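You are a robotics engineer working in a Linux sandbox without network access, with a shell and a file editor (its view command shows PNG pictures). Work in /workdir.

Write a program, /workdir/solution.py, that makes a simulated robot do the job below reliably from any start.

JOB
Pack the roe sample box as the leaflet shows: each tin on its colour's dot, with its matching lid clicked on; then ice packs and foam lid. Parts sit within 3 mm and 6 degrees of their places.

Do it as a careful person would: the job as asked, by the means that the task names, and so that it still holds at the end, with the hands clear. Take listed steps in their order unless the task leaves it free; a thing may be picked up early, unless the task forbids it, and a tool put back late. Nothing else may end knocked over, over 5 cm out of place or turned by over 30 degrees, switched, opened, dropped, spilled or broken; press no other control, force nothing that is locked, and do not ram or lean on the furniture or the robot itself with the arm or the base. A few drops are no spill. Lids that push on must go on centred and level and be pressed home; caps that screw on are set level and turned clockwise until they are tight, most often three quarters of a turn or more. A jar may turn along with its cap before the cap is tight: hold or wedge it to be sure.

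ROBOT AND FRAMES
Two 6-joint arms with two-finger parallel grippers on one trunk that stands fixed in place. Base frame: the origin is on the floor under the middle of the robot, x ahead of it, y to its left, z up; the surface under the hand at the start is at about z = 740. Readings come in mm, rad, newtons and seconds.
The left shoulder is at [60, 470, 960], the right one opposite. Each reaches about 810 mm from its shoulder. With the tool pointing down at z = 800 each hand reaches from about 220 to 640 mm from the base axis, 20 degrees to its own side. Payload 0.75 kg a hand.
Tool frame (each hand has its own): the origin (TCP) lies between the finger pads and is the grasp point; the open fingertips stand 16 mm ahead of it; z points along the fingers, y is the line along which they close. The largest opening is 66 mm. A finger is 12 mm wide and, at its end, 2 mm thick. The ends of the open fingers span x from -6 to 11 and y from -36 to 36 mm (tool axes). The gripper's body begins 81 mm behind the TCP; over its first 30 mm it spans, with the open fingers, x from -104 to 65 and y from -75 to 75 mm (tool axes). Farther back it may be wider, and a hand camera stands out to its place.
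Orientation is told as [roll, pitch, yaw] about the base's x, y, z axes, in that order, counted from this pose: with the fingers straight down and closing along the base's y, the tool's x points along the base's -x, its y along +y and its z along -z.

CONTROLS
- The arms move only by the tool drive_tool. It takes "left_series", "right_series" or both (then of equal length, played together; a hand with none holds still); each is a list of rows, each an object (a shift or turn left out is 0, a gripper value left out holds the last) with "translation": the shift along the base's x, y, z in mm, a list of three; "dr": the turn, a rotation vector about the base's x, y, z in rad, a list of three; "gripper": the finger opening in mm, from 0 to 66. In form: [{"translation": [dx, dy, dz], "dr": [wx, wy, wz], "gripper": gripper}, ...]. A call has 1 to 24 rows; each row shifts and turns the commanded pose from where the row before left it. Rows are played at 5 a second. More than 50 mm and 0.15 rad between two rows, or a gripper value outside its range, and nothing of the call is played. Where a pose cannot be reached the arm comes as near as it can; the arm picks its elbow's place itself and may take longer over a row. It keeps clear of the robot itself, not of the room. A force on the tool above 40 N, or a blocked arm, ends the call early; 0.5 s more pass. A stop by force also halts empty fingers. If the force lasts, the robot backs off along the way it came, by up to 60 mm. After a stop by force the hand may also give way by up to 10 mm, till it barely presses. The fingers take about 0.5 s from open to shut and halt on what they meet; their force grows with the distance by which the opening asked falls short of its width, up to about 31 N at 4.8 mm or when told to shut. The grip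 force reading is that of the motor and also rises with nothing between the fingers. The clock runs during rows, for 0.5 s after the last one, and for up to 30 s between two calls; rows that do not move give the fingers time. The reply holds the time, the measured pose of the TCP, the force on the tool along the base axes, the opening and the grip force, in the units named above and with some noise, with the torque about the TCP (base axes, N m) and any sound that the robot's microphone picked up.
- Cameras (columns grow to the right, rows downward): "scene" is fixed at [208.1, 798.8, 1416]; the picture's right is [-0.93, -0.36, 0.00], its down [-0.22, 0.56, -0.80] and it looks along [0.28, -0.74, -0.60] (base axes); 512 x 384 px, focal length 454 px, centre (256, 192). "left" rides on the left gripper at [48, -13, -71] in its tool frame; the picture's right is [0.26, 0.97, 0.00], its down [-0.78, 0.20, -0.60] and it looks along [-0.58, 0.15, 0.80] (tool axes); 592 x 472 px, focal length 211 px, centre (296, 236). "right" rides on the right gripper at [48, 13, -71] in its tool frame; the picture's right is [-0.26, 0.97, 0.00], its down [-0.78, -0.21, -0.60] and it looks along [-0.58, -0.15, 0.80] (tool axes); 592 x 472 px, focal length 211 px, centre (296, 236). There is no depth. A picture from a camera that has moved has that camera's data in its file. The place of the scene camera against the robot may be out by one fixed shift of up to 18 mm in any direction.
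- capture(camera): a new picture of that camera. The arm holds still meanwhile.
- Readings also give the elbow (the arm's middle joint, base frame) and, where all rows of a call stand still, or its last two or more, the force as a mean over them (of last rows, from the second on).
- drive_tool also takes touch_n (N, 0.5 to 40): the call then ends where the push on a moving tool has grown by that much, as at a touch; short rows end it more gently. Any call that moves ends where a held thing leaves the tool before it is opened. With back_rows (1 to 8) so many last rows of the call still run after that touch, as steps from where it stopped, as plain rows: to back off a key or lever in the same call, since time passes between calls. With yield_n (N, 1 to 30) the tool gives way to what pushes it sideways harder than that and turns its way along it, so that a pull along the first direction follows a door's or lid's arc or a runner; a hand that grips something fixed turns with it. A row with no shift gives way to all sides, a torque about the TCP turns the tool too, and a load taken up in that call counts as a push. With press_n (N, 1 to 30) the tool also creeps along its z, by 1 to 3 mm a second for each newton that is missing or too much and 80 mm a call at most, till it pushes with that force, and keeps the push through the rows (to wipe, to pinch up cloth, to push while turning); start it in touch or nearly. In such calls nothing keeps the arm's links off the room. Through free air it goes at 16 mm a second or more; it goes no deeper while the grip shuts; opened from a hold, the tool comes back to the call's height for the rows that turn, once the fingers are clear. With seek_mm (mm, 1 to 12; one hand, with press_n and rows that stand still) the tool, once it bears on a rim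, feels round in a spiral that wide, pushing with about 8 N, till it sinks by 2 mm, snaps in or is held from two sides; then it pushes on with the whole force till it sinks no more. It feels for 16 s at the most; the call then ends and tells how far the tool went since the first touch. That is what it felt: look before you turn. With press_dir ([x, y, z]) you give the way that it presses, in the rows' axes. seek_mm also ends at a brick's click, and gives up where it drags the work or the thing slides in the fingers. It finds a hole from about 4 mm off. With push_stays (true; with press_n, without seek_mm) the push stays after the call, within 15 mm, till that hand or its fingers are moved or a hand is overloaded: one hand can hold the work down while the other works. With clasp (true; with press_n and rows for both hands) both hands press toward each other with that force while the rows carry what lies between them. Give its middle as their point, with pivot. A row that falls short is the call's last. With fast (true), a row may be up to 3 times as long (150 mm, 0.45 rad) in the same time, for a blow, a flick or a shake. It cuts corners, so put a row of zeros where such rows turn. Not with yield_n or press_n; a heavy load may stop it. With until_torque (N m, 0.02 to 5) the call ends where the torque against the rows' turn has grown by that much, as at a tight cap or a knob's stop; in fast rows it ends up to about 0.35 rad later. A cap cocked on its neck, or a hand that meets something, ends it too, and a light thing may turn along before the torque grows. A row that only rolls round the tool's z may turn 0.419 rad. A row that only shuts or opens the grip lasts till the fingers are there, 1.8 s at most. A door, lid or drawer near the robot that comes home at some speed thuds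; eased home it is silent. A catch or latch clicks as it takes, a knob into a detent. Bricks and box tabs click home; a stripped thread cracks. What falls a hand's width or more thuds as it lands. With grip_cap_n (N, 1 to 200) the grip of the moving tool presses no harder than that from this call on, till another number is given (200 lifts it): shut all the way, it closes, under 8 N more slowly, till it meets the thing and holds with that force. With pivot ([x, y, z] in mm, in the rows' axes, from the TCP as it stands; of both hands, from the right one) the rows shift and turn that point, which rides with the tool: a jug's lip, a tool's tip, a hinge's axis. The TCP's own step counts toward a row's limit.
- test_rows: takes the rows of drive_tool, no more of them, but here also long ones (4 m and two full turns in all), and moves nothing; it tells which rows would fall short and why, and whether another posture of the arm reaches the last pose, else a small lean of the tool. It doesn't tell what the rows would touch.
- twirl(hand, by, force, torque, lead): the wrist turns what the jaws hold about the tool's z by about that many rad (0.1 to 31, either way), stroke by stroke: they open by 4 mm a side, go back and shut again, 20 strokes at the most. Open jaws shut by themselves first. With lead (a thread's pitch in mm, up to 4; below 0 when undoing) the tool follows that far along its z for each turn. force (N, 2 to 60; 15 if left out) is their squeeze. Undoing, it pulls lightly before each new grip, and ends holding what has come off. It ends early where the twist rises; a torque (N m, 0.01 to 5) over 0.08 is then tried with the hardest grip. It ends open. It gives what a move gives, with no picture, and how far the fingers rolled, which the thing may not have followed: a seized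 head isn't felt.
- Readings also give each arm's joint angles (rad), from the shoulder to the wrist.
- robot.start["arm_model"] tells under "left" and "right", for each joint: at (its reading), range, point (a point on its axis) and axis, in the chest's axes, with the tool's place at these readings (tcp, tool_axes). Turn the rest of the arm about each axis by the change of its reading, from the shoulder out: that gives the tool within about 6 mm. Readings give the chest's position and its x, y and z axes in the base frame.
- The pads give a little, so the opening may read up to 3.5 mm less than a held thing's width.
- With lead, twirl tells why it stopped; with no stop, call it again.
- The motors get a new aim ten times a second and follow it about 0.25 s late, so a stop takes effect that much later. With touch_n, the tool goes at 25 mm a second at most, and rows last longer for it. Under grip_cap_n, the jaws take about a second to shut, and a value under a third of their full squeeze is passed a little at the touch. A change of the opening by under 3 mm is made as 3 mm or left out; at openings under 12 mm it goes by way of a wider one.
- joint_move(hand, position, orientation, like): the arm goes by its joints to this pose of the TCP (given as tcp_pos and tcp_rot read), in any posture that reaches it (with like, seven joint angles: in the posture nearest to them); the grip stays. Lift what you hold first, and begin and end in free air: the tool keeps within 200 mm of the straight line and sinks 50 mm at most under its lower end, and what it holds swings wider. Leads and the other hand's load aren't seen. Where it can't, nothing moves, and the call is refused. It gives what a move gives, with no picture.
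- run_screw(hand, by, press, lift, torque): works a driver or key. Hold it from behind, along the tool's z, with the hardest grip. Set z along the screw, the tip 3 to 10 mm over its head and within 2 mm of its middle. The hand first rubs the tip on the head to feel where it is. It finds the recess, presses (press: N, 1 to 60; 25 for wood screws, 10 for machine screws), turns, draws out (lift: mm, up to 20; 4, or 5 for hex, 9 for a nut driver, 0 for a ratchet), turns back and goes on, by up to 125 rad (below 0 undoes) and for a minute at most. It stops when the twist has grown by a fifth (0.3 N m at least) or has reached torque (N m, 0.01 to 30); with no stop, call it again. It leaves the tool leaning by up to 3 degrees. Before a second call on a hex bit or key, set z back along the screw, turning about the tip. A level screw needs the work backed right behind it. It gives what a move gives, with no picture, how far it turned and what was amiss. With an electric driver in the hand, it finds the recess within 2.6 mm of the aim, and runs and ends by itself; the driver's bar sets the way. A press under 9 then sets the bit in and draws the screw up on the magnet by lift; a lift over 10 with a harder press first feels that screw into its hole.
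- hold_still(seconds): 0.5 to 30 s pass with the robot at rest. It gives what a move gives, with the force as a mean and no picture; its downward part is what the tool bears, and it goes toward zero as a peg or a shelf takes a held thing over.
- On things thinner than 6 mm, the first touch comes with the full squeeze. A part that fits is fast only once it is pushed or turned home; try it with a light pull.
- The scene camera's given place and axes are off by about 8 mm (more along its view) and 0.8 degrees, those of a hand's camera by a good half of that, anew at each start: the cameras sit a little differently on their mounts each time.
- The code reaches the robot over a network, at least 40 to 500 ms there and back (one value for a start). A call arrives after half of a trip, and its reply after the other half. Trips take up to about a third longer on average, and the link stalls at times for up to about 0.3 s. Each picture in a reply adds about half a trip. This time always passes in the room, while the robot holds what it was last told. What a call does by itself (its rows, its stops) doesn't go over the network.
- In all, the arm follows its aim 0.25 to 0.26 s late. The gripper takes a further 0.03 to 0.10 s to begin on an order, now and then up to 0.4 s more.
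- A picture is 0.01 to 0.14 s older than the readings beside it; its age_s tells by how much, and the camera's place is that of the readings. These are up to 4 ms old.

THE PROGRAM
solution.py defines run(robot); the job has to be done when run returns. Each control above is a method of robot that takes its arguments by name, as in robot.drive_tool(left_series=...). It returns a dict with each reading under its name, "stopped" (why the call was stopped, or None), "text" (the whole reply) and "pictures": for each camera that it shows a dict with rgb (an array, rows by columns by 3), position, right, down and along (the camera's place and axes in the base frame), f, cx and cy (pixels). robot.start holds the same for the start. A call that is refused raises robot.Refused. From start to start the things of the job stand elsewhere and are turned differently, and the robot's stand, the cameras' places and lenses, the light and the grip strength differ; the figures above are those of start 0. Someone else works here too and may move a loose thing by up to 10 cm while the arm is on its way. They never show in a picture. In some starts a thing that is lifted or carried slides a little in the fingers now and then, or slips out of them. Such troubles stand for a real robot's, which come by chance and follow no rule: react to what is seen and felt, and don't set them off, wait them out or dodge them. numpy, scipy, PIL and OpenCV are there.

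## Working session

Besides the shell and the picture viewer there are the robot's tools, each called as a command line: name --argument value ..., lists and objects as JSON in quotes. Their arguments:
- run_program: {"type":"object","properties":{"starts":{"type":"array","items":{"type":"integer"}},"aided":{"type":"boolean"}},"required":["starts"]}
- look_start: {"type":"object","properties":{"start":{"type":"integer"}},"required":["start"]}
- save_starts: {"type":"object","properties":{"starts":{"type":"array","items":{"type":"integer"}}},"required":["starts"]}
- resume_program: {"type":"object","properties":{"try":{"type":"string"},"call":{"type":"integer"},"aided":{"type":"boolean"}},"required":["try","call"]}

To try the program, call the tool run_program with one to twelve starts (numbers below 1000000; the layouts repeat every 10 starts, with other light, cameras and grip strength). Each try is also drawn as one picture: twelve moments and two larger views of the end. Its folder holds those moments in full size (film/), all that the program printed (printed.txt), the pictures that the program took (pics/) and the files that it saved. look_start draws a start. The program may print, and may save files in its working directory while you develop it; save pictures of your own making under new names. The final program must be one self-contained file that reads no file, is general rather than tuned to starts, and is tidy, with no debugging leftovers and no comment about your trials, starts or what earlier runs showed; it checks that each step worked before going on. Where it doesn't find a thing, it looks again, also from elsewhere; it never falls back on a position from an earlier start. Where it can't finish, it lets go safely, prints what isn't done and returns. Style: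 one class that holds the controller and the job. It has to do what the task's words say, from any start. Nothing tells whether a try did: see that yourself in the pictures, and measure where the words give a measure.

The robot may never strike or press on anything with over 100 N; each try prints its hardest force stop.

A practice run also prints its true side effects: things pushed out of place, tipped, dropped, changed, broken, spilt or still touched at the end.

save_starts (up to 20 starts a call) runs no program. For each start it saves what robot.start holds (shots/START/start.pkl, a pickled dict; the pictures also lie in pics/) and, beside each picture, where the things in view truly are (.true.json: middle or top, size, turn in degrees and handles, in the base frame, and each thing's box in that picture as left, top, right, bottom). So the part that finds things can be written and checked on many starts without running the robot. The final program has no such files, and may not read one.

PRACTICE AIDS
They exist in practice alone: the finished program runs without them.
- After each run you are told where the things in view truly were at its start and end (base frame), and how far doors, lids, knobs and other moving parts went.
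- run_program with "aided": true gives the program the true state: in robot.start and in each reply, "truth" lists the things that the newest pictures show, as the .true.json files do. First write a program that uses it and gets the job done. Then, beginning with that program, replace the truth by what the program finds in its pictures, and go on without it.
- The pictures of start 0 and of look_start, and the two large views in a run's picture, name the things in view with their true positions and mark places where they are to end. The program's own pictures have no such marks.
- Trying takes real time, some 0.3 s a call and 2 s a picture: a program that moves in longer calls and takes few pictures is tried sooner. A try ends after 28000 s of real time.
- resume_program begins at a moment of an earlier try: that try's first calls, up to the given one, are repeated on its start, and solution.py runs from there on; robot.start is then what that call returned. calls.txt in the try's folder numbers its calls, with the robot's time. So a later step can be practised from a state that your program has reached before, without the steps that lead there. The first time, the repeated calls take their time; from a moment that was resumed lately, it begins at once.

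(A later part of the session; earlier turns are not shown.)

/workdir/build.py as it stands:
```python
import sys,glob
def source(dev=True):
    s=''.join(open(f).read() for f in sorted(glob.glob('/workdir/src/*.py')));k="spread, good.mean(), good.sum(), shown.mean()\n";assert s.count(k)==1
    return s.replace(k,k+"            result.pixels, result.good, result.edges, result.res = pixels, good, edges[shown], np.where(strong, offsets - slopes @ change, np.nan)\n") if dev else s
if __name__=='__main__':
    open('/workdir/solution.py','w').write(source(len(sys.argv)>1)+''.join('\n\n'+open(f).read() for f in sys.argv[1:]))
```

```bash
cd /workdir && cat src/f_job.py
```

```text
    # ------------------------------------------------------------------ taking and placing

    def look_round(self, point, height=250):
        """Pictures of what is round a point, from four sides."""
        hand = min(HANDS, key=lambda one: abs(np.linalg.norm(point[:2] - self.shoulder[one][:2]) - 450))
        axes, views = turn("z", self.bearing(hand, point)), []
        for out, aside, twist in ((0, -60, -1.1), (-70, 0, 0), (50, 0, 0), (0, 60, 1.1)):
            tool = self.viewpoint(hand, np.r_[point[:2], TABLE] + axes @ [out, aside, 0], height, twist)
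            if tool is not None:
                self.travel(hand, tool)
                if self.opening[hand] < WIDE - 1:
                    self.grip(hand, WIDE)
                views.append(self.look(hand))
                self.prepare(views[-1])
        return views

    def choose_thing(self):
        """Of the things that are due, the one that is easiest to pack, and how to take it. While there is none, look again."""
        due = self.due()
        for shift in (None, 1.0, -1.0):
            if shift:
                self.survey(shift)
            seating = {colour: self.seating(colour) for colour in {step.colour for step in due}}
            for choose in (self.choose_grasp, self.choose_draw):
                ways = [(choose(thing.kind, thing.pose, self.obstacles(thing), seating[thing.colour]), thing)
                        for thing in self.things if thing.kind == due[0].kind and thing.colour in seating]
                if any(grasp.cost < np.inf for grasp, _ in ways):
                    return min(ways, key=lambda way: way[0].cost)
        raise LookupError("none was found within reach")

    def approach(self, grasp, thing, sight):
        """Bring the open fingers down to just above a thing, sighting it again on the way."""
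        hand, thing.pose = grasp.hand, grasp.place
        self.travel(hand, raised(thing.pose @ grasp.hold, 75))
        self.grip(hand, WIDE)
        for search, height in ((12, 45), (5, 22), (4, None)):
            thing.pose = sight(self.look(hand), thing, search)
            if np.isinf(self.rate(hand, thing.pose[None], grasp.hold[None], grasp.opening, self.obstacles(thing))):
                raise RuntimeError("something is in the way")
            if height == 22 and grasp.opening < WIDE:
                self.grip(hand, grasp.opening)
            if height and self.glide(hand, raised(thing.pose @ grasp.hold, height), stride=8, rest=1):
                raise RuntimeError("the fingers met something")

    def sight_again(self, view, thing, search):
        """See a thing on the table again. If it has been moved, bring the list up to date."""
        place, kind, colour = thing.pose, thing.kind, thing.colour
        self.take_stock(view)
        fit = self.sight_thing(view, kind, place, search)
        if fit.sound and fit.kind == kind and fit.colour in (colour, None):
            return upright(self.learn(view, fit), TABLE)
        self.forget(thing)
        if fit.sound:
            self.enter(view, fit)
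        else:
            for other in self.look_round(place[:3, 3]):
                self.take_stock(other)
        raise RuntimeError("it was not where it had been seen")

    def pick(self):
        """Take the next thing from the table, or draw it to where it can be taken."""
        grasp, thing = self.choose_thing()
        if thing.kind == "cover":
            self.inspect(grasp.hand, grasp.hold)
        self.approach(grasp, thing, self.sight_again)
        if grasp.draw is not None:
            self.draw(grasp.hand, thing, grasp.hold, grasp.draw)
            for view in self.look_round(thing.pose[:3, 3]):
                self.take_stock(view)
        else:
            thing.origin, thing.tries = thing.pose, 0
            self.take(grasp.hand, thing, grasp.hold, grasp.opening)
            self.forget(thing)
            self.bare |= self.footprint(thing.kind, thing.pose, 4)

    def draw(self, hand, thing, hold, shift):
        """Bear on a thing with the closed fingertips from just above it, and draw it along the table."""
        tool = thing.pose @ hold
        if not self.lower(hand, raised(pose(carry(thing.pose, DRAW[thing.kind]) - self.fingertip(tool)) @ tool, 2)):
            raise RuntimeError("the fingers did not get onto it")
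        bear = {"press_n": 4, "press_dir": [0, 0, -1]}
        self.play(hand, [{}] * 6, **bear)
        self.glide(hand, pose(shift) @ self.tool(hand), stride=8, rest=1, **bear)
        self.glide(hand, raised(self.tool(hand), 60), stride=8, rest=1)
        thing.pose, thing.weight = pose(shift) @ thing.pose, 0.01

    def take(self, hand, thing, hold, opening):
        """Go down round a thing from just above it, and shut the fingers on it."""
        if not self.lower(hand, thing.pose @ hold):
            raise RuntimeError("the fingers did not get round it")
        self.grip(hand, 0, grip_cap_n=FOAM_GRIP if thing.kind == "cover" else FULL_GRIP)
        if not -4 < self.opening[hand] - GRASP[thing.kind][1] < 1:
            self.grip(hand, opening)
            raise RuntimeError("the grip missed")
        sits = inverse(self.tool(hand)) @ thing.pose
        pitch = np.arctan2(sits[0, 2], -sits[2, 2])
        self.held = Record(hand=hand, kind=thing.kind, colour=thing.colour, origin=thing.origin, tries=thing.tries,
                           pose=pose(sits[:3, 3] * [1, 0, 1], turn("y", -pitch) @ TOOL_DOWN[:3, :3]))

    def carrying(self):
        """The true pose of the held thing."""
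        return self.tool(self.held.hand) @ self.held.pose

    def sink(self, goal):
        """Lower the held thing to a pose; gives how far above it something stopped it."""
        self.creep(self.held.hand, between(self.carrying(), goal)[:3])
        return self.carrying()[2, 3] - goal[2, 3]

    def let_go(self, opening):
        """Open the fingers and draw them off upward. Gives the pose in which the thing was left."""
        hand, place = self.held.hand, self.carrying()
        self.grip(hand, opening)
        self.held = None
        self.glide(hand, raised(self.tool(hand), 45), stride=8, rest=1)
        return place

    def set_down(self):
        """Stand the held thing on the table, where it can be taken in a better way. The hand eases off before it opens."""
        if self.held.kind in ROUND and self.held.pose[2, 2] > -0.3:
            return self.turn_over()
        self.relay_cost = 2 * RELAY_COST
        held, place = self.held, self.choose_spot()
        self.travel(held.hand, raised(place @ inverse(held.pose), 70))
        view = self.look(held.hand)
        self.sight_held(view)
        self.take_stock(view)
        if self.clearance(carry(place, self.rim(held.kind)), self.obstacles()).min() < 5:
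            raise RuntimeError("something is in the way")
        self.glide(held.hand, raised(place @ inverse(held.pose), 12), stride=8, rest=1)
        self.sink(raised(place, 4))
        if not any(self.sink(raised(place, height)) > 3 for height in (-1, -5, -9, -13)):
            self.bare &= ~self.footprint(held.kind, place, 40)
            raise RuntimeError("the table was not felt")
        self.creep(held.hand, [0, 0, 4])
        if lean(place) > 1:
            self.lose(held, self.let_go(WIDE))
        else:
            self.stand(held, self.let_go(GRASP[held.kind][2]))

    def align(self):
        """Measure the held thing against the box, in one picture."""
        view = self.look(self.held.hand)
        if not self.sight_held(view):
            raise RuntimeError("it does not show in the fingers")
        return self.sight_box(view)

    def insert(self, step, seat):
        """Lower the held thing into its seat, given in the box's frame. Gives whether it went in.

        The way down is a slope on which no joint turns back, so that friction doesn't spoil the last small steps.
        """
        hand, place = self.held.hand, self.box_pose() @ seat
        axes = turn("z", self.bearing(hand, place[:3, 3]))
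        wrist, forearm = self.links(hand, self.joints_for(hand, place @ inverse(self.held.pose)))[4]
        by_shoulder, by_elbow = (-arm[2] / np.hypot(*arm[:2]) for arm in (wrist - self.shoulder[hand], forearm[:, 0]))
        side = np.copysign(0.3, axes[:, 1] @ (self.box_pose() - place)[:3, 3])
        slope = axes @ [min(0.7 * by_shoulder + 0.3 * by_elbow, 0.3), side, 0]

        def level(height):
            return pose(slope * max(height - 1, 0) + [0, 0, step.gate + height]) @ self.box_pose() @ seat

        self.travel(hand, level(48) @ inverse(self.held.pose))
        self.align()
        self.glide(hand, level(29) @ inverse(self.held.pose), stride=6, rest=1)
        self.align()
        for _ in range(3):
            askew = between(self.carrying(), level(0))[3:]
            if np.hypot(*askew[:2]) < 0.025 and (step.kind in ROUND or abs(askew[2]) < 0.005):
                break
            self.glide(hand, level(29) @ inverse(self.held.pose), stride=6, rest=1)
            self.align()
        seen = step.kind == "cover"
        for heights in ((22, 16, 11), (7, 4, 1)):
            for height in heights:
                self.sink(level(height))
            seen |= self.align()
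            if distance(self.carrying(), level(heights[-1])) > 12:
                return False
        if not seen or step.kind in ROUND and lean(self.carrying()) > 0.065:
            return False
        self.loosen_box()
        return self.enter_seat(step, level(-7)) and (step.kind in ROUND or self.jiggle(step, seat))

    def enter_seat(self, step, inside):
        """Go on to a pose 7 mm inside a seat, and then down to its floor. Gives whether the held thing got there.

        A lid that has caught on its tin's rim is not pushed on, for it would wedge.
        """
        if not any(self.sink(inside) < 3.5 for _ in range(2)) and step.kind != "lid":
            self.play(self.held.hand, [{}] * 3, press_n=6, seek_mm=4, press_dir=[0, 0, -1])
        if self.carrying()[2, 3] > inside[2, 3] + 3.5:
            return False
        if step.kind == "lid" and self.sight_held(self.look(self.held.hand)) and lean(self.carrying()) > 0.1:
            return False
        down = any(self.sink(upright(self.carrying(), inside[2, 3] + 6.5 - step.gate)) < 3.5 for _ in range(3))
        return down or step.kind not in ROUND

    def jiggle(self, step, seat):
        """A long thing that catches on one side tilts in the fingers. Lead it round its seat, bearing down, till it drops in."""
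        hand = self.held.hand
        for radius in (3.5, 5.5, None):
            self.align()
            if self.sits_well(step, inverse(self.box_pose()) @ self.carrying()):
                return True
            if radius:
                tool, middle = self.tool(hand), between(self.carrying(), self.box_pose() @ seat)[:3] * [1, 1, 0]
                circle = [middle + radius * turn("z", angle)[:, 0] for angle in np.arange(9) * np.pi / 4]
                self.follow(hand, [pose(shift) @ tool for shift in circle + [middle]], rest=2, press_n=3, press_dir=[0, 0, -1])
                self.loosen_box()
        return False

    def sits_well(self, step, place):
        """Whether a pose, given in the box's frame, is in a step's seat all round."""
        proud = carry(place, self.rim(step.kind))[:, 2].max() - step.seat[2, 3]
        return distance(place, step.seat) < 4.5 and proud < step.gate / 2

    def press(self, hand, step):
        """Press a lid home with the closed fingertips, straight down on its middle; gently if it has clicked already."""
        self.grip(hand, 0)
        tool, top = self.tool(hand), carry(self.box_pose() @ step.seat, [0, 0, SIZE["lid"][2] + 1])
        goal = pose(top - self.fingertip(tool)) @ tool
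        self.glide(hand, raised(goal, 12), stride=8, rest=1)
        self.glide(hand, raised(goal, -2), stride=5, rest=1)
        way, pushed, snaps = self.push_direction(hand), 0.0, self.snaps
        for force in (12, 18, 23) if snaps > step.snaps else (12, 18, 23, 27, 30, 33, 36):
            more = np.clip(min(force - self.push(hand), 37 - np.linalg.norm(self.reply[hand + "_wrist_force"])), 0, 8)
            stop = self.creep(hand, way * more)
            pushed = 0.0 if stop else pushed + more
            if stop or self.snaps > snaps:
                break
        self.creep(hand, -way * pushed)
        self.loosen_box()
        self.glide(hand, raised(goal, 35), stride=8, rest=1)
        step.presses += 1

    def check_seat(self, hand, step):
        """See how a thing that was let go has come to rest in the box. Gives whether it sits well."""
        seen = False
        for rise in (45, 70, 95):
            if np.linalg.norm(between(self.tool(hand), raised(step.release, rise))[:3]) > 15:
                self.glide(hand, raised(step.release, rise), rest=1)
            view = self.look(hand)
            self.sight_box(view)
            found = self.sight_seated(view, step)
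            if found is not None:
                step.found, seen = found, True
                if self.sits_well(step, found):
                    return True
        if not seen:
            step.found = None
            self.lose(step.thing, self.box_pose() @ step.seat)
            raise RuntimeError("it does not show in its seat")
        return False

    def put_in(self):
        """Seat the held thing and let go of it, or set it down for a new grip."""
        held, ways = self.held, []
        for step in self.due():
            if step.colour == held.colour:
                places, costs = self.rate_seat(held.hand, step, inverse(held.pose)[None])
                ways.append((costs.min(), step, places[costs.argmin()]))
        cost, step, place = min(ways, key=lambda way: way[0])
        if cost > self.relay_cost + 3 or held.tries == len(RETRY_SHIFTS):
            return self.set_down()
        seat, step.snaps = inverse(self.box_pose()) @ place @ pose([*RETRY_SHIFTS[held.tries], 0]), self.snaps
        held.tries += 1
        if not self.insert(step, seat):
            raise RuntimeError("it did not go in")
        step.thing, step.release, step.found = held, self.tool(held.hand), step.seat
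        self.let_go(step.opening)

    def secure(self, step):
        """Check a thing that was let go in the box and press a lid home. What doesn't sit well is taken again.

        A lid is home when it has clicked, or when it has borne the full force many times and sits well.
        """
        thing = step.thing
        if self.check_seat(thing.hand, step):
            if step.kind == "lid":
                self.press(thing.hand, step)
            if step.kind != "lid" or self.snaps > step.snaps or step.presses > 4:
                step.found, step.done, self.relay_cost = step.seat, True, RELAY_COST
                return
            if step.presses != 3:
                raise RuntimeError("it did not click")
        self.take_back(step)
        raise RuntimeError("it did not sit well")

    def take_back(self, step):
        """Take a thing out of its seat again, by the hold that it was let go from."""
        thing, hold = step.thing, inverse(step.thing.pose)
        hold = raised(hold, GRASP[step.kind][0] - carry(hold, [0, 0, TIP])[2])
        ways = self.alike(step.kind, self.box_pose() @ step.found)
        place = min(ways, key=lambda way: np.linalg.norm(between(way @ hold, step.release)[3:]))
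        self.grip(thing.hand, step.opening)
        self.glide(thing.hand, raised(place @ hold, 22), stride=8, rest=1)
        self.take(thing.hand, Record(**{**vars(thing), "pose": place}), hold, step.opening)
        step.found = None

    def inspect(self, hand, hold):
        """A last look into the box, from where the hand will bring the foam lid, which hides the box from it."""
        places, costs = self.rate_seat(hand, self.steps[-1], hold[None])
        if np.isfinite(costs.min()):
            for height in (70, 30):
                self.travel(hand, raised(places[costs.argmin()] @ hold, height))
                self.sight_box(self.look(hand))
```

```bash
cd /workdir && for s in 97 108; do echo == $s; grep -n -B4 -A3 "recover.*fingers" runs/049_start$s/log.txt | grep -v "learn\|detour" | cut -c1-190; done; grep -l "thud" runs/049_*/log.txt; grep -h "lose \|spot_lost" runs/049_*/log.txt | head
```

```text
== 97
8-87   lower True [ 0.6  0.3 -0.2 -0.3 -0.   0.1] F[ 2. -1.  4.] op65.9  
9-88   pick held [ 7.7 -0.  36.1] op 44.5
10-88 insert tin [-70. -35.] left
11-89 insert RAISED RuntimeError('it slipped out of the fingers')
12:89 recover RuntimeError('it slipped out of the fingers')
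13-89 lose ('tin', array([587., 244., 820.]))
14-90 look_round [587.06 244.28 819.89]
15-99 spot_lost ('tin', 'orange', 4)
--
47-137   lower True [-0.1 -0.1 -0.4  0.2  1.   0.3] F[-8.  4.  4.] op65.5  
48-138   pick held [11.4 -0.  34.4] op 44.5
49-138 insert tin [-70.  35.] left
50-139 insert RAISED RuntimeError('it slipped out of the fingers')
51:139 recover RuntimeError('it slipped out of the fingers')
52-139 lose ('tin', array([546., 330., 829.]))
53-140 look_round [546.26 330.15 828.96]
54-149 spot_lost ('tin', 'orange', 4)
--
479-693   lower True [ 0.2 -0.6 -0.3  0.1 -0.2 -0.2] F[ 1. -2.  5.] op43.7  
480-694   pick held [10.5  0.  44.4] op 19.1
481-694 insert pack [-122.    0.] left
482-695 insert RAISED RuntimeError('it slipped out of the fingers')
483:695 recover RuntimeError('it slipped out of the fingers')
484-695 lose ('pack', array([325., 113., 809.]))
485-696 look_round [324.72 113.33 809.28]
486-705 spot_lost ('pack', None, 4)
== 108
140-262   pick held [ 7.6 -0.  34. ] op 44.5
141-262 set_down 
142-262   choose_spot [360.  55.]
143-263 set_down RAISED RuntimeError('it slipped out of the fingers')
144:263 recover RuntimeError('it slipped out of the fingers')
145-263 lose ('tin', array([678., 305., 826.]))
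146-264 look_round [677.6  304.87 826.35]
147-269 spot_lost ('tin', 'yellow', 2)
263 lose ('tin', array([678., 305., 826.]))
269 spot_lost ('tin', 'yellow', 2)
269   spot_lost tin merit 146 at [675. 301. 760.] inbox [-395.  177.   20.] lean 1 true None
273 spot_lost ('tin', 'yellow', 4)
273   spot_lost tin merit 241 at [675. 301. 760.] inbox [-395.  177.   20.] lean 1 true None
89 lose ('tin', array([587., 244., 820.]))
99 spot_lost ('tin', 'orange', 4)
99   spot_lost tin merit 350 at [588. 253. 755.] inbox [-311.   86.   15.] lean 0 true None
139 lose ('tin', array([546., 330., 829.]))
149 spot_lost ('tin', 'orange', 4)
```

```bash
cd /workdir && cat src/h_work.py src/c_move.py
```

```text
    # ------------------------------------------------------------------ the job

    def go_on(self, go):
        """Do what comes next. A RuntimeError tells of a mishap after which it is worth going on."""
        if not self.steps:
            self.survey((0.0, 1.0, -1.0)[go % 3])
        elif self.slipped():
            self.lose(self.held, self.carrying())
        elif self.lost:
            self.retrieve()
        elif self.held:
            self.put_in()
        elif unchecked := [step for step in self.due() if step.found is not None]:
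            self.secure(unchecked[0])
        else:
            self.pick()

    def pack(self):
        """Go through the steps, past mishaps and fits that come to nothing. A LookupError tells that the job can't be finished."""
        goes, mishap = Counter(), "no way to its seat was found"
        while not self.steps or self.due():
            stage = sum(not step.done for step in self.steps)
            if goes[stage] >= (PATIENCE if self.steps else 3):
                raise LookupError(mishap)
            try:
                self.go_on(goes[stage])
            except (RuntimeError, ValueError) as trouble:
                mishap = trouble
            goes[stage] += 1

    def wind_up(self):
        """Set down whatever is still held, and take the hands clear."""
        for _ in range(4):
            with suppress(RuntimeError, ValueError, LookupError, self.robot.Refused):
                if self.slipped():
                    self.held = None
                if self.held:
                    self.set_down()
                for hand in sorted(set(HANDS) - self.parked):
                    self.park(hand)

    def work(self):
        """The whole job; where it can't be finished, leave things safe and tell what is left."""
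        try:
            self.pack()
        except (LookupError, self.robot.Refused) as trouble:
            left = [f"{step.colour or ''} {NAMES[step.kind]}".strip() for step in self.steps if not step.done]
            print(f"Not packed: {', '.join(left) or 'everything'} ({trouble})")
        self.wind_up()


def run(robot):
    Packer(robot).work()

    # ------------------------------------------------------------------ moving

    def keep_readings(self, reply):
        self.reply = reply
        self.snaps += "snap" in reply["text"]
        for hand in HANDS:
            turned = Rotation.from_euler("xyz", reply[hand + "_tcp_rot"]).as_matrix()
            self.read[hand] = pose(reply[hand + "_tcp_pos"], turned) @ TOOL_DOWN
            self.opening[hand] = reply[hand + "_opening"]

    def play(self, hand, rows, **options):
        """Play rows, in as many calls as they need. Gives the reason for a stop, or None."""
        for first in range(0, len(rows), 24):
            self.keep_readings(self.robot.drive_tool(**{hand + "_series": rows[first:first + 24]}, **options))
            if self.reply["stopped"]:
                self.slack[hand] = np.zeros(6)
                break
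        if self.slipped():
            raise RuntimeError("it slipped out of the fingers")
        return self.reply["stopped"]

    def slipped(self):
        return self.held is not None and self.opening[self.held.hand] < GRASP[self.held.kind][1] - 6

    @staticmethod
    def rows(start, end):
        step = between(start, end)
        count = int(max(np.linalg.norm(step[:3]) / 45, np.linalg.norm(step[3:]) / 0.14)) + 1
        return [{"translation": (step[:3] / count).tolist(), "dr": (step[3:] / count).tolist()}] * count

    def follow(self, hand, path, rest=0, **options):
        """Lead the tool through true poses, taking up the slack of each joint that turns back."""
        before, taken = self.read[hand], self.slack[hand]
        joints, rows = self.joints_for(hand, before), []
        for goal in path:
            ahead = self.joints_for(hand, self.read_pose(hand, goal))
            self.slack[hand] = np.clip(self.slack[hand] + 3 * (ahead - joints), -SLACK, SLACK)
            aim = self.forward(hand, ahead + self.slack[hand] - taken)
            rows += self.rows(before, aim)
            joints, before = ahead, aim
        return self.play(hand, rows + [{}] * rest, **options)

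    def straight(self, start, end, stride):
        step = between(start, end)
        count = int(max(np.linalg.norm(step[:3]), 300 * np.linalg.norm(step[3:])) / stride) + 1
        return [nudge(start, step * k / count) for k in range(1, count + 1)]

    def swing(self, hand, start, end, stride=35):
        """A path round the shoulder's axis, on which the held thing stays level."""
        def polar(tool):
            x, y, _ = tool[:3, 3] - self.shoulder[hand]
            bearing = np.arctan2(y, x)
            twist = wrap(np.arctan2(-tool[0, 1], tool[1, 1]) - bearing)
            rest = Rotation.from_matrix(turn("z", -bearing - twist) @ tool[:3, :3] @ TOOL_DOWN[:3, :3]).as_rotvec()
            return np.r_[np.hypot(x, y), tool[2, 3], bearing, twist, rest]

        first, last = polar(start), polar(end)
        scale = np.r_[1, 1, max(first[0], last[0]), [280] * 4]
        path, count = [], int(np.linalg.norm((last - first) * scale) / stride) + 1
        for radius, z, bearing, twist, *rest in np.linspace(first, last, count + 1)[1:]:
            x, y, _ = self.shoulder[hand] + radius * turn("z", bearing)[:, 0]
            path.append(pose([x, y, z], turn("z", bearing + twist) @ Rotation.from_rotvec(rest).as_matrix()) @ TOOL_DOWN)
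        return path

    def detour(self, hand, path):
        """The path, bent toward the robot if it comes near the leaflet, and up if the wrist would straighten and flip over."""
        points = self.gripper_points(self.opening[hand])
        if self.held and self.held.hand == hand:
            points = np.vstack([points, carry(self.held.pose, self.rim(self.held.kind))])
        bulge, ways = abs(np.sin(np.linspace(0, np.pi, len(path) + 1)))[1:] ** 0.7, []
        for up, back in product((0, 60, 120, 180, 240), (0, 40, 80)):
            tools = np.array([pose([-back * b, 0, (up + back / 2) * b]) @ tool for b, tool in zip(bulge, path)])
            gaps = self.clearance(np.vstack([carry(tool, points) for tool in tools]), [PLINTH]).reshape(len(tools), -1).min(1)
            risk = (np.maximum(20 - gaps, 0) ** 2).sum() + 400 * np.isinf(self.strain(hand, tools)).sum()
            risk += 4000 * np.maximum(0.33 - self.joints_for(hand, tools)[:, 4], 0).sum()
            ways.append((risk + 2 * up, tools))
            if risk == 0:
                break
        return list(min(ways, key=lambda way: way[0])[1])

    def glide(self, hand, goal, stride=12, **options):
        return self.follow(hand, self.straight(self.tool(hand), goal, stride), **options)

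    def lower(self, hand, goal):
        """Bring the fingers over a pose and then down to it, by the readings. Gives whether they got there."""
        for _ in range(12):
            miss = between(self.tool(hand), goal)[:3]
            aside = np.hypot(*miss[:2])
            if aside < 2.8 and miss[2] > -1.5:
                return True
            down = 0 if aside > 4 else np.clip(miss[2], -10, 0)
            if self.push(hand) > 16 or self.creep(hand, [*miss[:2], down]):
                break
        return False

    def push(self, hand):
        """How hard the tool bears down, the joints' friction included."""
        return self.reply[hand + "_wrist_force"][2]

    def grip(self, hand, opening, **options):
        self.play(hand, [{"gripper": float(opening)}, {}], **options)

    def capture(self, hand):
        return self.make_view(hand, self.robot.capture(camera=hand)["pictures"][hand])

    def look(self, hand):
        view = self.capture(hand)
        self.aim_view(view)
        return view

    def creep(self, hand, shift, **options):
        """A short straight step. It has no turn in it, for the wrist follows small turns badly."""
        read = self.read[hand]
        change = self.joints_for(hand, pose(shift) @ read) - self.joints_for(hand, read)
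        self.slack[hand] = np.clip(self.slack[hand] + change, -SLACK, SLACK)
        count = int(np.linalg.norm(shift) / 6) + 1
        return self.play(hand, [{"translation": (np.array(shift) / count).tolist()}] * count, **options)

    def bearing(self, hand, point):
        return np.arctan2(*(point[:2] - self.shoulder[hand][:2])[::-1])

    @staticmethod
    def fingertip(tool):
        """The point with which the closed fingertips bear on something level."""
        return carry(tool, [0 if abs(tool[2, 0]) < 0.1 else -np.copysign(4.8, tool[2, 0]), 0, TIP])

    def lowest(self, tool):
        """Height of the lowest point of the fingers and of what they hold."""
        points = np.array([[0.0, 0.0, TIP]])
        if self.held:
            a, b, height = SIZE[self.held.kind]
            points = np.vstack([points] + [carry(self.held.pose, corners(a, b, z)) for z in (0, height)])
        return carry(tool, points)[:, 2].min()

    def travel(self, hand, goal):
        """Go up, across and down to a pose, with the other arm out of the way."""
        for other in set(HANDS) - {hand} - self.parked:
            self.park(other)
        self.parked.discard(hand)
        self.cross(hand, goal)

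    def cross(self, hand, goal):
        start = self.tool(hand)
        level = CLEAR + (SIZE["cover"][2] if any(kind == "cover" for kind, _ in self.packed()) else 0)
        first, last = (raised(tool, max(level - self.lowest(tool), 0)) for tool in (start, goal))
        if np.linalg.norm(between(start, goal) * [1, 1, 0, 100, 100, 100]) < 15:
            first = last = start if start[2, 3] > goal[2, 3] else goal
        rise = self.straight(start, first, 20)
        stop = self.follow(hand, rise + rise[-1:] + self.detour(hand, self.swing(hand, first, last)), rest=1)
        self.check_wrist(hand)
        if not stop and last[2, 3] > goal[2, 3] + 1:
            stop = self.glide(hand, goal, rest=1)
        if stop:
            raise RuntimeError(f"the {hand} arm was stopped: {stop}")
        if np.linalg.norm(between(self.tool(hand), goal) * [1, 1, 1, 150, 150, 150]) > 45:
            raise RuntimeError(f"the {hand} arm did not get there")

    def check_wrist(self, hand):
        """The calibration doesn't hold for a wrist that has flipped over on its way: lift it, and turn it back by the joints."""
        waist, *_, roll, pitch, spin = self.reply[hand + "_joint angles"]
        if pitch < 0.08 or abs(roll) > 2.4:
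            bent = np.copysign(0.6, pitch)
            for wrist in ((roll, bent, spin), (0, bent, 0), (0, 1.2, 0)):
                now = np.delete(self.reply[hand + "_joint angles"], 2)
                path = [self.forward(hand, joints) for joints in np.linspace(now, [waist, 0.1, 1.5, *wrist], 24)]
                self.play(hand, [row for pair in zip(path, path[1:]) for row in self.rows(*pair)] + [{}])
            raise RuntimeError("the wrist flipped over")

    def park(self, hand):
        self.cross(hand, pointing([*(self.shoulder[hand][:2] + [290, 0]), TABLE + 240], 0, 0))
        self.parked.add(hand)

    def push_direction(self, hand):
        """The way to shift the aim so that the soft arm pushes straight down, in mm for each newton."""
        tip = carry(self.read[hand], [0, 0, TIP])
        frames = self.links(hand, self.joints_for(hand, self.read[hand]))[1:]
        levers = np.array([np.cross(axes[:, k], tip - origin) for (origin, axes), k in zip(frames, (2, 1, 1, 0, 1, 0))])
        return -levers.T @ (levers[:, 2] / STIFFNESS) / 1000
```

```bash
cd /workdir && python3 build.py && cp solution.py keep/solution_final_a.py && python3 -c "import ast;ast.parse(open('solution.py').read())" && wc solution.py && grep -n "print(\|open(\|pickle\|truth\|import \|sleep" solution.py; echo ---; grep -n -i "trial\|earlier\|start [0-9]\|practice\|debug\|todo\|runs\b" solution.py; echo ---; awk 'length>132{print FNR": "length}' solution.py; grep -c "^class " solution.py
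```

```text
  1849  12797 104735 solution.py
6:from collections import Counter
7:from contextlib import suppress
8:from itertools import product
9:from types import SimpleNamespace as Record
11:import cv2
12:import numpy as np
13:from scipy.spatial.transform import Rotation
207:    # remainder, and also a shift of the box. They explain how the truth differs from the readings.
630:        agreed = cv2.morphologyEx(agreed, cv2.MORPH_OPEN, np.ones((9, 9))) | self.footprint("box", self.box_pose(), 40)
694:        self.bare &= ~self.footprint(thing.kind, upright(place, TABLE))
779:            pale &= ~self.footprint("cover", cover.pose, 40)
789:    def footprint(self, kind, place, margin=0.0):
1336:            self.bare |= self.footprint(thing.kind, thing.pose, 4)
1394:            self.bare &= ~self.footprint(held.kind, place, 40)
1844:            print(f"Not packed: {', '.join(left) or 'everything'} ({trouble})")
---
---
1
```

```bash
cd /workdir && cat src/b_see.py
```

```text
    # ------------------------------------------------------------------ the arms' geometry

    def links(self, hand, joints):
        """Origin and axes of each link, from the trunk to the tool."""
        point, axes = self.shoulder[hand], np.eye(3)
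        frames = [(point, axes)]
        for k, (axis, angle) in enumerate(zip("zyyxyx", joints - np.array([0, 0, np.pi / 2, 0, 0, 0]))):
            if k == 2:
                point = point + axes @ UPPER_ARM
            elif k == 3:
                point = point + FOREARM * axes[:, 0]
            axes = axes @ turn(axis, angle)
            frames.append((point, axes))
        return frames

    def forward(self, hand, joints):
        point, axes = self.links(hand, joints)[-1]
        return pose(point + HAND_LENGTH * axes[:, 0], axes @ FLANGE)

    def joints_for(self, hand, tool):
        """Joint angles, elbow up, for one tool pose or a stack of them."""
        wrist = tool[..., :3, 3] - HAND_LENGTH * tool[..., :3, 2] - self.shoulder[hand]
        upper, kink = np.linalg.norm(UPPER_ARM), np.arctan2(UPPER_ARM[0], UPPER_ARM[2])
        waist = np.arctan2(wrist[..., 1], wrist[..., 0])
        bend = np.arccos(np.clip(((wrist ** 2).sum(-1) - upper ** 2 - FOREARM ** 2) / (2 * upper * FOREARM), -1, 1))
        lift = (np.arctan2(np.hypot(wrist[..., 0], wrist[..., 1]), wrist[..., 2])
                - np.arctan2(FOREARM * np.sin(bend), upper + FOREARM * np.cos(bend)))
        forearm = Rotation.from_euler("ZY", np.stack([waist, lift + bend - np.pi / 2], -1)).as_matrix()
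        m = np.swapaxes(forearm, -1, -2) @ tool[..., :3, :3] @ FLANGE.T
        return np.stack([waist, lift - kink, bend + kink, np.arctan2(m[..., 1, 0], -m[..., 2, 0]),
                         np.arccos(np.clip(m[..., 0, 0], -1, 1)), np.arctan2(m[..., 0, 1], m[..., 0, 2])], -1)

    # ------------------------------------------------------------------ calibration
    # One Kalman filter holds, for each arm, small errors of its links and joints and a local
    # remainder, and also a shift of the box. They explain how the truth differs from the readings.

    def start_calibration(self):
        links = np.tile([3.0, 3.0, 3.0, 0.008, 0.008, 0.008], 7)
        joints = np.outer([0.02, 0.02, 0.025, 0.04, 0.04, 0.04], [1.0, 0.15, 0.15]).ravel()
        self.remainder = np.array([0.7, 0.7, 0.7, 0.002, 0.002, 0.002])
        arm = np.r_[links, joints, self.remainder]
        self.part = {hand: slice(k * len(arm), (k + 1) * len(arm)) for k, hand in enumerate(HANDS)}
        self.spread = np.diag(np.r_[arm, arm, 40.0, 40.0, 0.2] ** 2)
        self.errors = np.zeros(len(self.spread))
        self.last_sight = {}

    def sensitivity(self, hand, read, point):
        """How each error of the arm shifts and turns what rides on the tool, at a point."""
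        joints = self.joints_for(hand, read)
        frames = self.links(hand, joints)

        def free(origin, axes):
            return np.block([[axes, np.cross(axes.T, point - origin).T], [np.zeros((3, 3)), axes]])

        columns = [free(*frame) for frame in frames]
        for frame, axis, angle in zip(frames[1:], (5, 4, 4, 3, 4, 3), joints):
            columns.append(np.outer(free(*frame)[:, axis], [1, np.sin(angle), np.cos(angle)]))
        return np.hstack(columns + [free(read[:3, 3], np.eye(3))])

    def true_pose(self, hand, read):
        return nudge(read, self.sensitivity(hand, read, read[:3, 3]) @ self.errors[self.part[hand]])

    def read_pose(self, hand, true):
        read = true
        for _ in range(4):
            read = nudge(read, between(self.true_pose(hand, read), true))
        return read

    def tool(self, hand):
        return self.true_pose(hand, self.read[hand])

    def box_pose(self):
        return nudge(self.box_found, np.r_[self.errors[-3:-1], 0, 0, 0, self.errors[-1]])

    def aim_view(self, view):
        """Give a picture its camera's true pose. The local remainder fades as the hand moves on."""
        if view.hand in self.last_sight:
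            step = between(self.last_sight[view.hand], view.read)
            keep = np.exp(-(np.linalg.norm(step[:3]) + 200 * np.linalg.norm(step[3:])) / 150)
            local = np.arange(self.part[view.hand].stop - 6, self.part[view.hand].stop)
            self.errors[local] *= keep
            self.spread[local] *= keep
            self.spread[:, local] *= keep
            self.spread[local, local] += (1 - keep ** 2) * self.remainder ** 2
        self.last_sight[view.hand] = view.read
        view.camera = self.true_pose(view.hand, view.read) @ self.mount[view.hand]

    def sight(self, view, kind, guess, reaches, start=None, hidden=None):
        """Fit the box, or a thing that stands level, allowing for the doubt about the camera's pose."""
        effect = np.zeros((6, len(self.errors)))
        effect[:, self.part[view.hand]] = -self.sensitivity(view.hand, view.read, guess[:3, 3])
        if kind in ("box", "contents"):
            effect[[0, 1, 5], [-3, -2, -1]] = 1
            own = np.array([0.1, 0.1, 0.1, 0.0007, 0.0007, 0.0007]) * (1 if kind == "box" else 7)
        else:
            own = np.array([30, 30, 1.5 if kind == "tin" else 0.6, 0.006, 0.006, 0.3])
        prior = effect @ self.spread @ effect.T + np.diag(own ** 2)
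        fit = self.fit(view, kind, guess, prior, reaches, start, hidden)
        fit.effect = effect
        return fit

    def learn(self, view, fit):
        """Take a good fit into the calibration; gives the thing's pose under the new one."""
        seen = inverse(view.camera) @ fit.pose
        gain = self.spread @ fit.effect.T @ np.linalg.inv(fit.prior)
        self.errors += gain @ fit.step
        self.spread -= gain @ (fit.prior - fit.spread) @ gain.T
        view.camera = self.true_pose(view.hand, view.read) @ self.mount[view.hand]
        return view.camera @ seen

    # ------------------------------------------------------------------ pictures

    def make_view(self, hand, picture):
        given = self.camera_pose(picture)
        self.read[hand] = given @ inverse(self.given_mount[hand])
        return Record(hand=hand, rgb=picture["rgb"].astype(np.float32) * self.balance[hand], read=self.read[hand],
                      opening=self.opening[hand], f=picture["f"], camera=given, backdrop=None,
                      centre=np.array([picture["cx"], picture["cy"]]) - 0.5)

    @staticmethod
    def camera_pose(picture):
        axes = np.array([picture["right"], picture["down"], picture["along"]]).T
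        return pose(picture["position"], Rotation.from_matrix(axes).as_matrix())

    @staticmethod
    def project(view, points):
        seen = carry(inverse(view.camera), points)
        return seen[..., :2] / np.maximum(seen[..., 2:], 1.0) * view.f + view.centre

    @staticmethod
    def sample(image, pixels, outside=0):
        pixels = np.clip(pixels, -9, 9999).astype(np.float32).reshape(len(pixels), -1, 2)
        return cv2.remap(image, pixels, None, cv2.INTER_LINEAR, borderMode=cv2.BORDER_CONSTANT, borderValue=outside)

    def from_above(self, view, mask, height, outside=0):
        """A mask of the picture, laid on the grid at a height."""
        return self.sample(mask.astype(np.float32), self.project(view, self.grid + [0, 0, height]), outside)

    @staticmethod
    def colours(view):
        """Masks of the table, of blue plastic and of white foam."""
        red, green, blue = cv2.split(cv2.GaussianBlur(view.rgb, (0, 0), 0.7) + 4)
        blues = (blue > 1.27 * green) & (blue > 1.5 * red)
        table = (red < 0.8 * green) & (blue > 0.82 * green) & ~blues
        level = (cv2.blur(green * table, (121, 121)) + 1) / (cv2.blur(table.astype(np.float32), (121, 121)) + 0.011)
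        pale = (np.minimum(red, blue) > 0.82 * green) & (green > 0.82 * red) & (green > 1.1 * level)
        return table & (green > 0.42 * level), blues, pale

    @staticmethod
    def soften(mask):
        return cv2.GaussianBlur(255 * mask.astype(np.float32), (0, 0), 0.8)

    def colour_of(self, view, kind, place, hidden):
        """The colour of a tin's roe, of a lid or of a dot; None if it is hidden or glares.

        Orange turns yellow where red is clipped, so the limit between them moves there.
        """
        height, radius = (0, 10) if kind == "dot" else (SIZE[kind][2], 16)
        points = np.vstack([ring(0, 0, height, share * radius, 24)[:, :3] for share in (0.3, 0.6, 0.8, 1.0)])
        pixels = self.project(view, carry(place, points))
        shown = self.sample(hidden, pixels, 1)[:, 0] == 0
        if shown.sum() < 20:
            return None
        red, green, blue = np.percentile(self.sample(view.rgb, pixels[shown])[:, 0], 30, axis=0) + 4
        if red - blue < 0.29 * red:
            return "black" if red < 130 else None
        limit = 0.42 if kind == "tin" else 0.76 if red > 249 * self.balance[view.hand][0] else 0.64
        return "orange" if green - blue < limit * (red - blue) else "yellow"

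    def cover_up(self, view, solids=(), margin=3):
        """Mask of what the fingers and some solids, given as (kind, pose), hide in a picture."""
        mask = np.zeros(view.rgb.shape[:2], np.uint8)
        tool = view.camera @ inverse(self.mount[view.hand])
        for side in (-1, 1):
            top, tip, end, inner = self.project(view, carry(tool, self.finger(side, view.opening)))
            far = [a + 2000 * (b - a) / np.linalg.norm(b - a) for a, b in ((end, inner), (tip, top))]
            cv2.fillPoly(mask, [np.array([tip, end] + far).round().astype(np.int32)], 1)
        for kind, place in solids:
            a, b, height = SIZE[kind]
            foot = ring(0, 0, 0, a, 24)[:, :3] if kind in ROUND else corners(a, b, 0)
            seen = carry(inverse(view.camera) @ place, np.vstack([foot, foot + [0, 0, height]]))
            front, behind = seen[seen[:, 2] >= 5], seen[seen[:, 2] < 5]
            if len(front):
                share = (front[:, None, 2:] - 5) / (front[:, None, 2:] - behind[None, :, 2:])
                cuts = (front[:, None] + share * (behind[None] - front[:, None])).reshape(-1, 3)
                seen = np.vstack([front, cuts])
                pixels = seen[:, :2] / seen[:, 2:] * view.f + view.centre
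                cv2.fillConvexPoly(mask, cv2.convexHull(pixels.round().astype(np.int32)), 1)
        return cv2.dilate(mask, np.ones((2 * margin + 1,) * 2, np.uint8))

    # ------------------------------------------------------------------ outlines and their fit

    @staticmethod
    def finger(side, opening):
        """Four points on a finger's outline: outer edge, both ends of the tip, inner edge."""
        points = np.array([[13.3, 18.6, -24.0], [4.8, 2.46, 16.0], [-4.8, 0.07, 15.75], [-22.5, 4.87, -34.0]])
        return (points + [0, opening / 2, 0]) * [1, side, 1]

    def outline(self, kind, eye, fine):
        """The edges of a thing that show from a point, in its own frame: its contour, or its sharpest ones."""
        if kind == "fingers":
            edges = []
            for side in (-1, 1):
                top, tip, end, inner = self.finger(side, WIDE)
                edges += [line(top, tip, 20, 3, way=side), line(tip - [0, 2.32 * side, 0], end, 8, 2, way=side),
                          line(end, inner, 20, 3, way=side)]
            return np.vstack(edges)
        if kind == "contents":
            tops = {tuple(step.seat[:2, 3]): step for step in self.steps if step.done and step.kind in ROUND}
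            return np.vstack([ring(*carry(step.seat, [0, 0, SIZE[step.kind][2]]), MARK[step.kind], thin=step.kind == "lid")
                              for step in tops.values()])
        if kind.endswith(" top"):
            edges = self.outline(kind[:-4], eye, fine)
            return edges[edges[:, 2] > SIZE[kind[:-4]][2] - 12.5]
        a, b, height = SIZE[kind]
        if kind in ROUND:
            return self.round_outline(kind, eye, fine)
        if kind in PACKS:
            return self.block_outline(a, b, 0, height, eye, 2, (30, 14, 12))
        if kind == "cover":
            return self.block_outline(a, b, 10, height, eye, 22, (60, 32))
        return self.box_outline(eye)

    @staticmethod
    def round_outline(kind, eye, fine):
        radius, _, height = SIZE[kind]
        top, foot = ring(0, 0, height, radius - 0.3, 72), ring(0, 0, 1.5 if kind == "tin" else 0.3, radius - 0.2, 72)
        facing = (top[:, :2] * (eye[:2] - top[:, :2])).sum(1) > 0
        above = eye[2] > height / 2
        near, far = (top, foot) if above else (foot, top)
        edges = [far[facing]]
        if 0 < eye[2] < height:
            edges.append(near[facing])
        else:
            if fine:
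                edges.append(ring(0, 0, height * above, (MARK if above else UNDERSIDE)[kind], 72, kind == "lid" and above))
            if kind == "lid" or not fine:
                edges.append(near[~facing])
        away = np.hypot(*eye[:2])
        if kind == "tin" and abs(eye[2] - height / 2) < 0.45 * away:
            edges += [ring(0, 0, level, radius, 72)[top[:, :2] @ eye[:2] > 0.4 * radius * away] for level in LABEL]
        for side in (-1, 1) if away > 1.3 * radius else ():
            x, y, _ = (radius - 0.2) * turn("z", np.arctan2(eye[1], eye[0]) + side * np.arccos(radius / away))[:, 0]
            edges.append(line((x, y, 0), (x, y, height), int(height / 4), 2, side))
        return np.vstack(edges)

    @staticmethod
    def block_outline(a, b, low, high, eye, inset, counts):
        """The contour of a block with rounded edges: that of a smaller block, moved outward as the eye sees it."""
        middle, half = np.array([0, 0, (high + low) / 2]), np.array([a, b, (high - low) / 2]) - BLOCK_ROUNDING
        edges = []
        for sides in product((-1, 0, 1), repeat=3):
            along = np.equal(sides, 0)
            if along.sum() == 1 and along.argmax() < len(counts) and (sides * (eye - middle) > half).sum() == 1:
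                outward = np.cross(along * 1.0, eye - middle - sides * half)
                way = np.sign(outward @ (sides * half))
                point = middle + sides * half + BLOCK_ROUNDING * way * outward / np.linalg.norm(outward)
                edges.append(line(point - along * half, point + along * half, counts[along.argmax()], inset, way))
        return np.vstack(edges or [np.zeros((0, 7))])

    def box_outline(self, eye):
        a, b, height = SIZE["box"]

        def through(edges, level):
            share = (level - edges[:, 2:3]) / (eye[2] - edges[:, 2:3])
            return edges[:, :2] + share * (eye[:2] - edges[:, :2])

        inside = []
        for x, y in POCKETS:
            dot = ring(x, y, BOX_FLOOR + 0.7, DOT_RADIUS, 36)
            inside.append(dot[np.hypot(*(through(dot, BOX_DECK) - [x, y]).T) < POCKET_RADIUS - 2])
            inside.append(ring(x, y, BOX_DECK, POCKET_RADIUS))
        for x in SLOTS:
            rim = corners(*SLOT_SIZE, BOX_DECK) + [x, 0, 0]
            inside += [line(rim[k - 1], rim[k], 6 if k % 2 else 24, 3) for k in range(4)]
        inside = np.vstack(inside)
        inside = inside[(abs(through(inside, height)) < [a - BOX_WALL - 2, b - BOX_WALL - 2]).all(1)]
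        edges = [inside]
        for axes, half, other in [(turn("z", k * np.pi / 2), *((b, a) if k % 2 else (a, b))) for k in range(4)]:
            for outward, middle in ((1, half - BOX_ROUNDING), (-1, half - BOX_WALL + BOX_ROUNDING)):
                across, above = outward * (eye @ axes[:, 0] - middle), eye[2] - height + BOX_ROUNDING
                if across < -5:
                    slant = BOX_ROUNDING / np.hypot(across, above)
                    x, z = middle + outward * above * slant, height - BOX_ROUNDING - across * slant
                    edges.append(line(axes @ (x, -other, z), axes @ (x, other, z), int(other / (3 if outward > 0 else 6)), 28))
        return np.vstack(edges)

    def find_edges(self, image, pixels, normals, thin, reach):
        """Offset and strength of the best edge across each point. In a mask, only edges that rise outward."""
        offsets = np.arange(-reach - 2, reach + 2.01, 0.5)
        profile = self.sample(image, pixels[:, None] + offsets[:, None] * normals[:, None])
        slope = profile[:, 4:-2] - profile[:, 2:-4]
        if slope.ndim == 3:
            grey = profile.sum(2) / 2
            sides = grey[:, 3:-3] - np.array([grey[:, :-6], grey[:, 6:]])
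            stroke = np.sqrt(np.maximum(sides[0] * sides[1], 0))
            slope = np.where(thin[:, None], stroke, np.linalg.norm(slope, axis=2))
        offsets, inner = offsets[4:-4], slope[:, 1:-1]
        peaks = (inner >= slope[:, :-2]) & (inner > slope[:, 2:])
        best = np.argmax(np.sqrt(np.maximum(inner, 0)) * peaks * np.exp(-0.5 * (offsets / reach) ** 2), 1)
        rows = np.arange(len(pixels))
        before, peak, after = (slope[rows, best + k] for k in range(3))
        shift = np.clip(0.5 * (before - after) / np.minimum(before - 2 * peak + after, -1e-6), -1, 1)
        return offsets[best] + 0.5 * shift, peak * peaks[rows, best]

    def fit(self, view, kind, guess, prior, reaches, start=None, hidden=None):
        """Fit a thing's outline to a picture's edges, from coarse to fine.

        The search begins at start, or at the guess; prior is the covariance of the step from the guess.
        Wide searches go by a mask that is low on the thing: by an ice pack's blue, or by view.backdrop if there is one.
        """
        hidden = self.cover_up(view) if hidden is None else hidden
        backdrop = self.soften(~self.colours(view)[1]) if kind.startswith("pack") else view.backdrop
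        weight = np.linalg.inv(prior)
        step = between(guess, guess if start is None else start)
        result = Record(prior=prior, spread=prior, share=0.0, count=0, shown=0.0)
        for reach in reaches:
            place = nudge(guess, step)
            coarse = backdrop is not None and reach > 2
            edges = self.outline(kind, carry(inverse(place), view.camera[:3, 3]), not coarse)
            points = carry(place, edges[:, :3])
            pixels = self.project(view, points)
            along = self.project(view, points + 0.1 * edges[:, 3:6] @ place[:3, :3].T) - pixels
            normals = np.c_[-along[:, 1], along[:, 0]] / (np.linalg.norm(along, axis=1, keepdims=True) + 1e-9)
            shown = ((pixels > reach + 2) & (pixels < np.array(hidden.shape[::-1]) - reach - 3)).all(1)
            shown &= (self.sample(hidden, pixels, 1)[:, 0] == 0) & (carry(inverse(view.camera), points)[:, 2] > 15)
            if shown.sum() < 12:
                result.share, result.count = 0.0, 0
                break
            points, pixels, normals = points[shown], pixels[shown], normals[shown]
            offsets, strength = self.find_edges(backdrop if coarse else view.rgb, pixels, normals, edges[shown, 6], reach)
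            strong = strength > 8
            slopes = np.stack([((self.project(view, points + move) - pixels) * normals).sum(1) / size
                               for move, size in [(0.01 * e, 0.01) for e in np.eye(3)]
                               + [(1e-4 * np.cross(e, points - place[:3, 3]), 1e-4) for e in np.eye(3)]], 1)
            change, noise = np.zeros(6), max(0.6, 0.35 * reach)
            for scale in (reach, reach / 2, reach / 4, reach / 4, reach / 6, reach / 6):
                trust = strong / (1 + ((offsets - slopes @ change) / max(scale, 0.4)) ** 2) ** 2 / noise ** 2
                spread = np.linalg.inv(slopes.T * trust @ slopes + weight)
                change = spread @ (slopes.T * trust @ offsets - weight @ step)
            step = step + change
            good = strong & (abs(offsets - slopes @ change) < 0.6)
            result.spread, result.share, result.count, result.shown = spread, good.mean(), good.sum(), shown.mean()
        result.step, result.pose, result.surprise = step, nudge(guess, step), np.sqrt(step @ weight @ step)
        return result

    # ------------------------------------------------------------------ finding things

    def calibrate_camera(self, hand, views):
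        """White balance, by what is brightest and least green, and the camera's true place, by the open fingers' outline."""
        pixels = np.vstack([view.rgb[::4, ::4].reshape(-1, 3) for view in views])
        pixels = pixels[pixels.max(1) < 250]
        whiteness = pixels.min(1) - 4 * abs(pixels @ [0.5, -1, 0.5])
        white = np.median(pixels[whiteness > np.percentile(whiteness, 97)], 0)
        gain = (white.mean() / white).astype(np.float32)
        self.balance[hand] = self.balance[hand] * gain
        for view in views:
            view.rgb = view.rgb * gain
        stack = np.stack([view.rgb for view in views])
        bright = np.sort(stack.max(3), 0)[-2]
        blend = Record(**{**vars(views[0]), "camera": self.given_mount[hand], "rgb": stack.mean(0),
                          "backdrop": cv2.GaussianBlur(4 * np.clip(bright, 60, 100), (0, 0), 1.0)})
        prior = play_about(np.eye(4), blend.camera[:3, 3], [8.0] * 3 + [0.006] * 3)
        fit = self.fit(blend, "fingers", np.eye(4), prior, (45, 30, 15, 8, 4, 2, 2), hidden=0 * bright.astype(np.uint8))
        self.mount[hand] = inverse(fit.pose) @ self.given_mount[hand]
        return fit.share > 0.6

    def disc(self, inner, outer):
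        steps = np.arange(-int(outer / CELL) - 1, int(outer / CELL) + 2) * CELL
        radius = np.hypot(*np.meshgrid(steps, steps))
        kernel = ((radius >= inner) & (radius <= outer)).astype(np.float32)
        return kernel / kernel.sum()

    def spot_box(self, view):
        """The box's rough pose by its six dots, and how clearly they show (0 to 6)."""
        high, low = view.rgb.max(2) + 4, view.rgb.min(2) + 4
        pale = (low > 0.72 * high) & (low > 0.4 * np.percentile(low, 98))
        shown = self.cover_up(view) == 0
        dotted = ~pale & shown & (view.rgb[..., 0] > 0.7 * view.rgb[..., 1])
        dots = (cv2.filter2D(self.from_above(view, dotted, TABLE + BOX_FLOOR), -1, self.disc(0, 13))
                * cv2.filter2D(self.from_above(view, pale, TABLE + BOX_FLOOR), -1, self.disc(21, 38)) ** 2)
        dots = cv2.GaussianBlur(dots, (0, 0), 1.0)
        best = (0.0, np.eye(4))
        for angle in np.radians(np.arange(-135, -44, 2)):
            shifts = (np.array(POCKETS) @ turn("z", angle)[:2, :2].T / CELL).round().astype(int)
            score = sum(np.roll(dots, tuple(-shift), (0, 1)) for shift in shifts)
            cell = np.unravel_index(score.argmax(), score.shape)
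            if score[cell] > best[0]:
                best = (score[cell], pose(self.grid[cell] + [0, 0, TABLE], turn("z", angle)))
        return best

    def sight_box(self, view, start=None):
        """Calibrate the arm by the box and by the tins in it. Gives whether enough of them showed."""
        hand = self.carried(view)
        marks, seen = [("box", hand + self.packed())], False
        if any(step.done and step.kind in ROUND for step in self.steps):
            marks.insert(0, ("contents", hand + [solid for solid in self.packed() if solid[0] not in ROUND]))
        for kind, solids in marks:
            hidden = self.cover_up(view, solids)
            fits = [self.sight(view, kind, self.box_pose(), reaches, start, hidden)
                    for reaches in ((10, 7, 4, 3, 2, 1.5), (4, 2, 1.5))]
            fit = max(fits, key=lambda one: one.count)
            if fit.count >= (20 if self.steps else 50) and fit.share > 0.5 and fit.surprise < 8:
                self.learn(view, fit)
                seen = True
        return seen

    def loosen_box(self):
        """The box has some play between its stops: a touch may have shifted it."""
        self.spread[-3:, -3:] += np.diag([2.0, 2.0, 0.012]) ** 2
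```

```bash
cd /workdir && sed -i 's/They explain how the truth differs from the readings\./They explain how the real poses differ from the readings./' src/b_see.py && python3 build.py && cp solution.py keep/solution_final_a.py && cp -r src keep/src_050 && grep -c "real poses" solution.py && md5sum solution.py
```

```text
1
259e463175c5c10baca1231cd3db7214  solution.py
```

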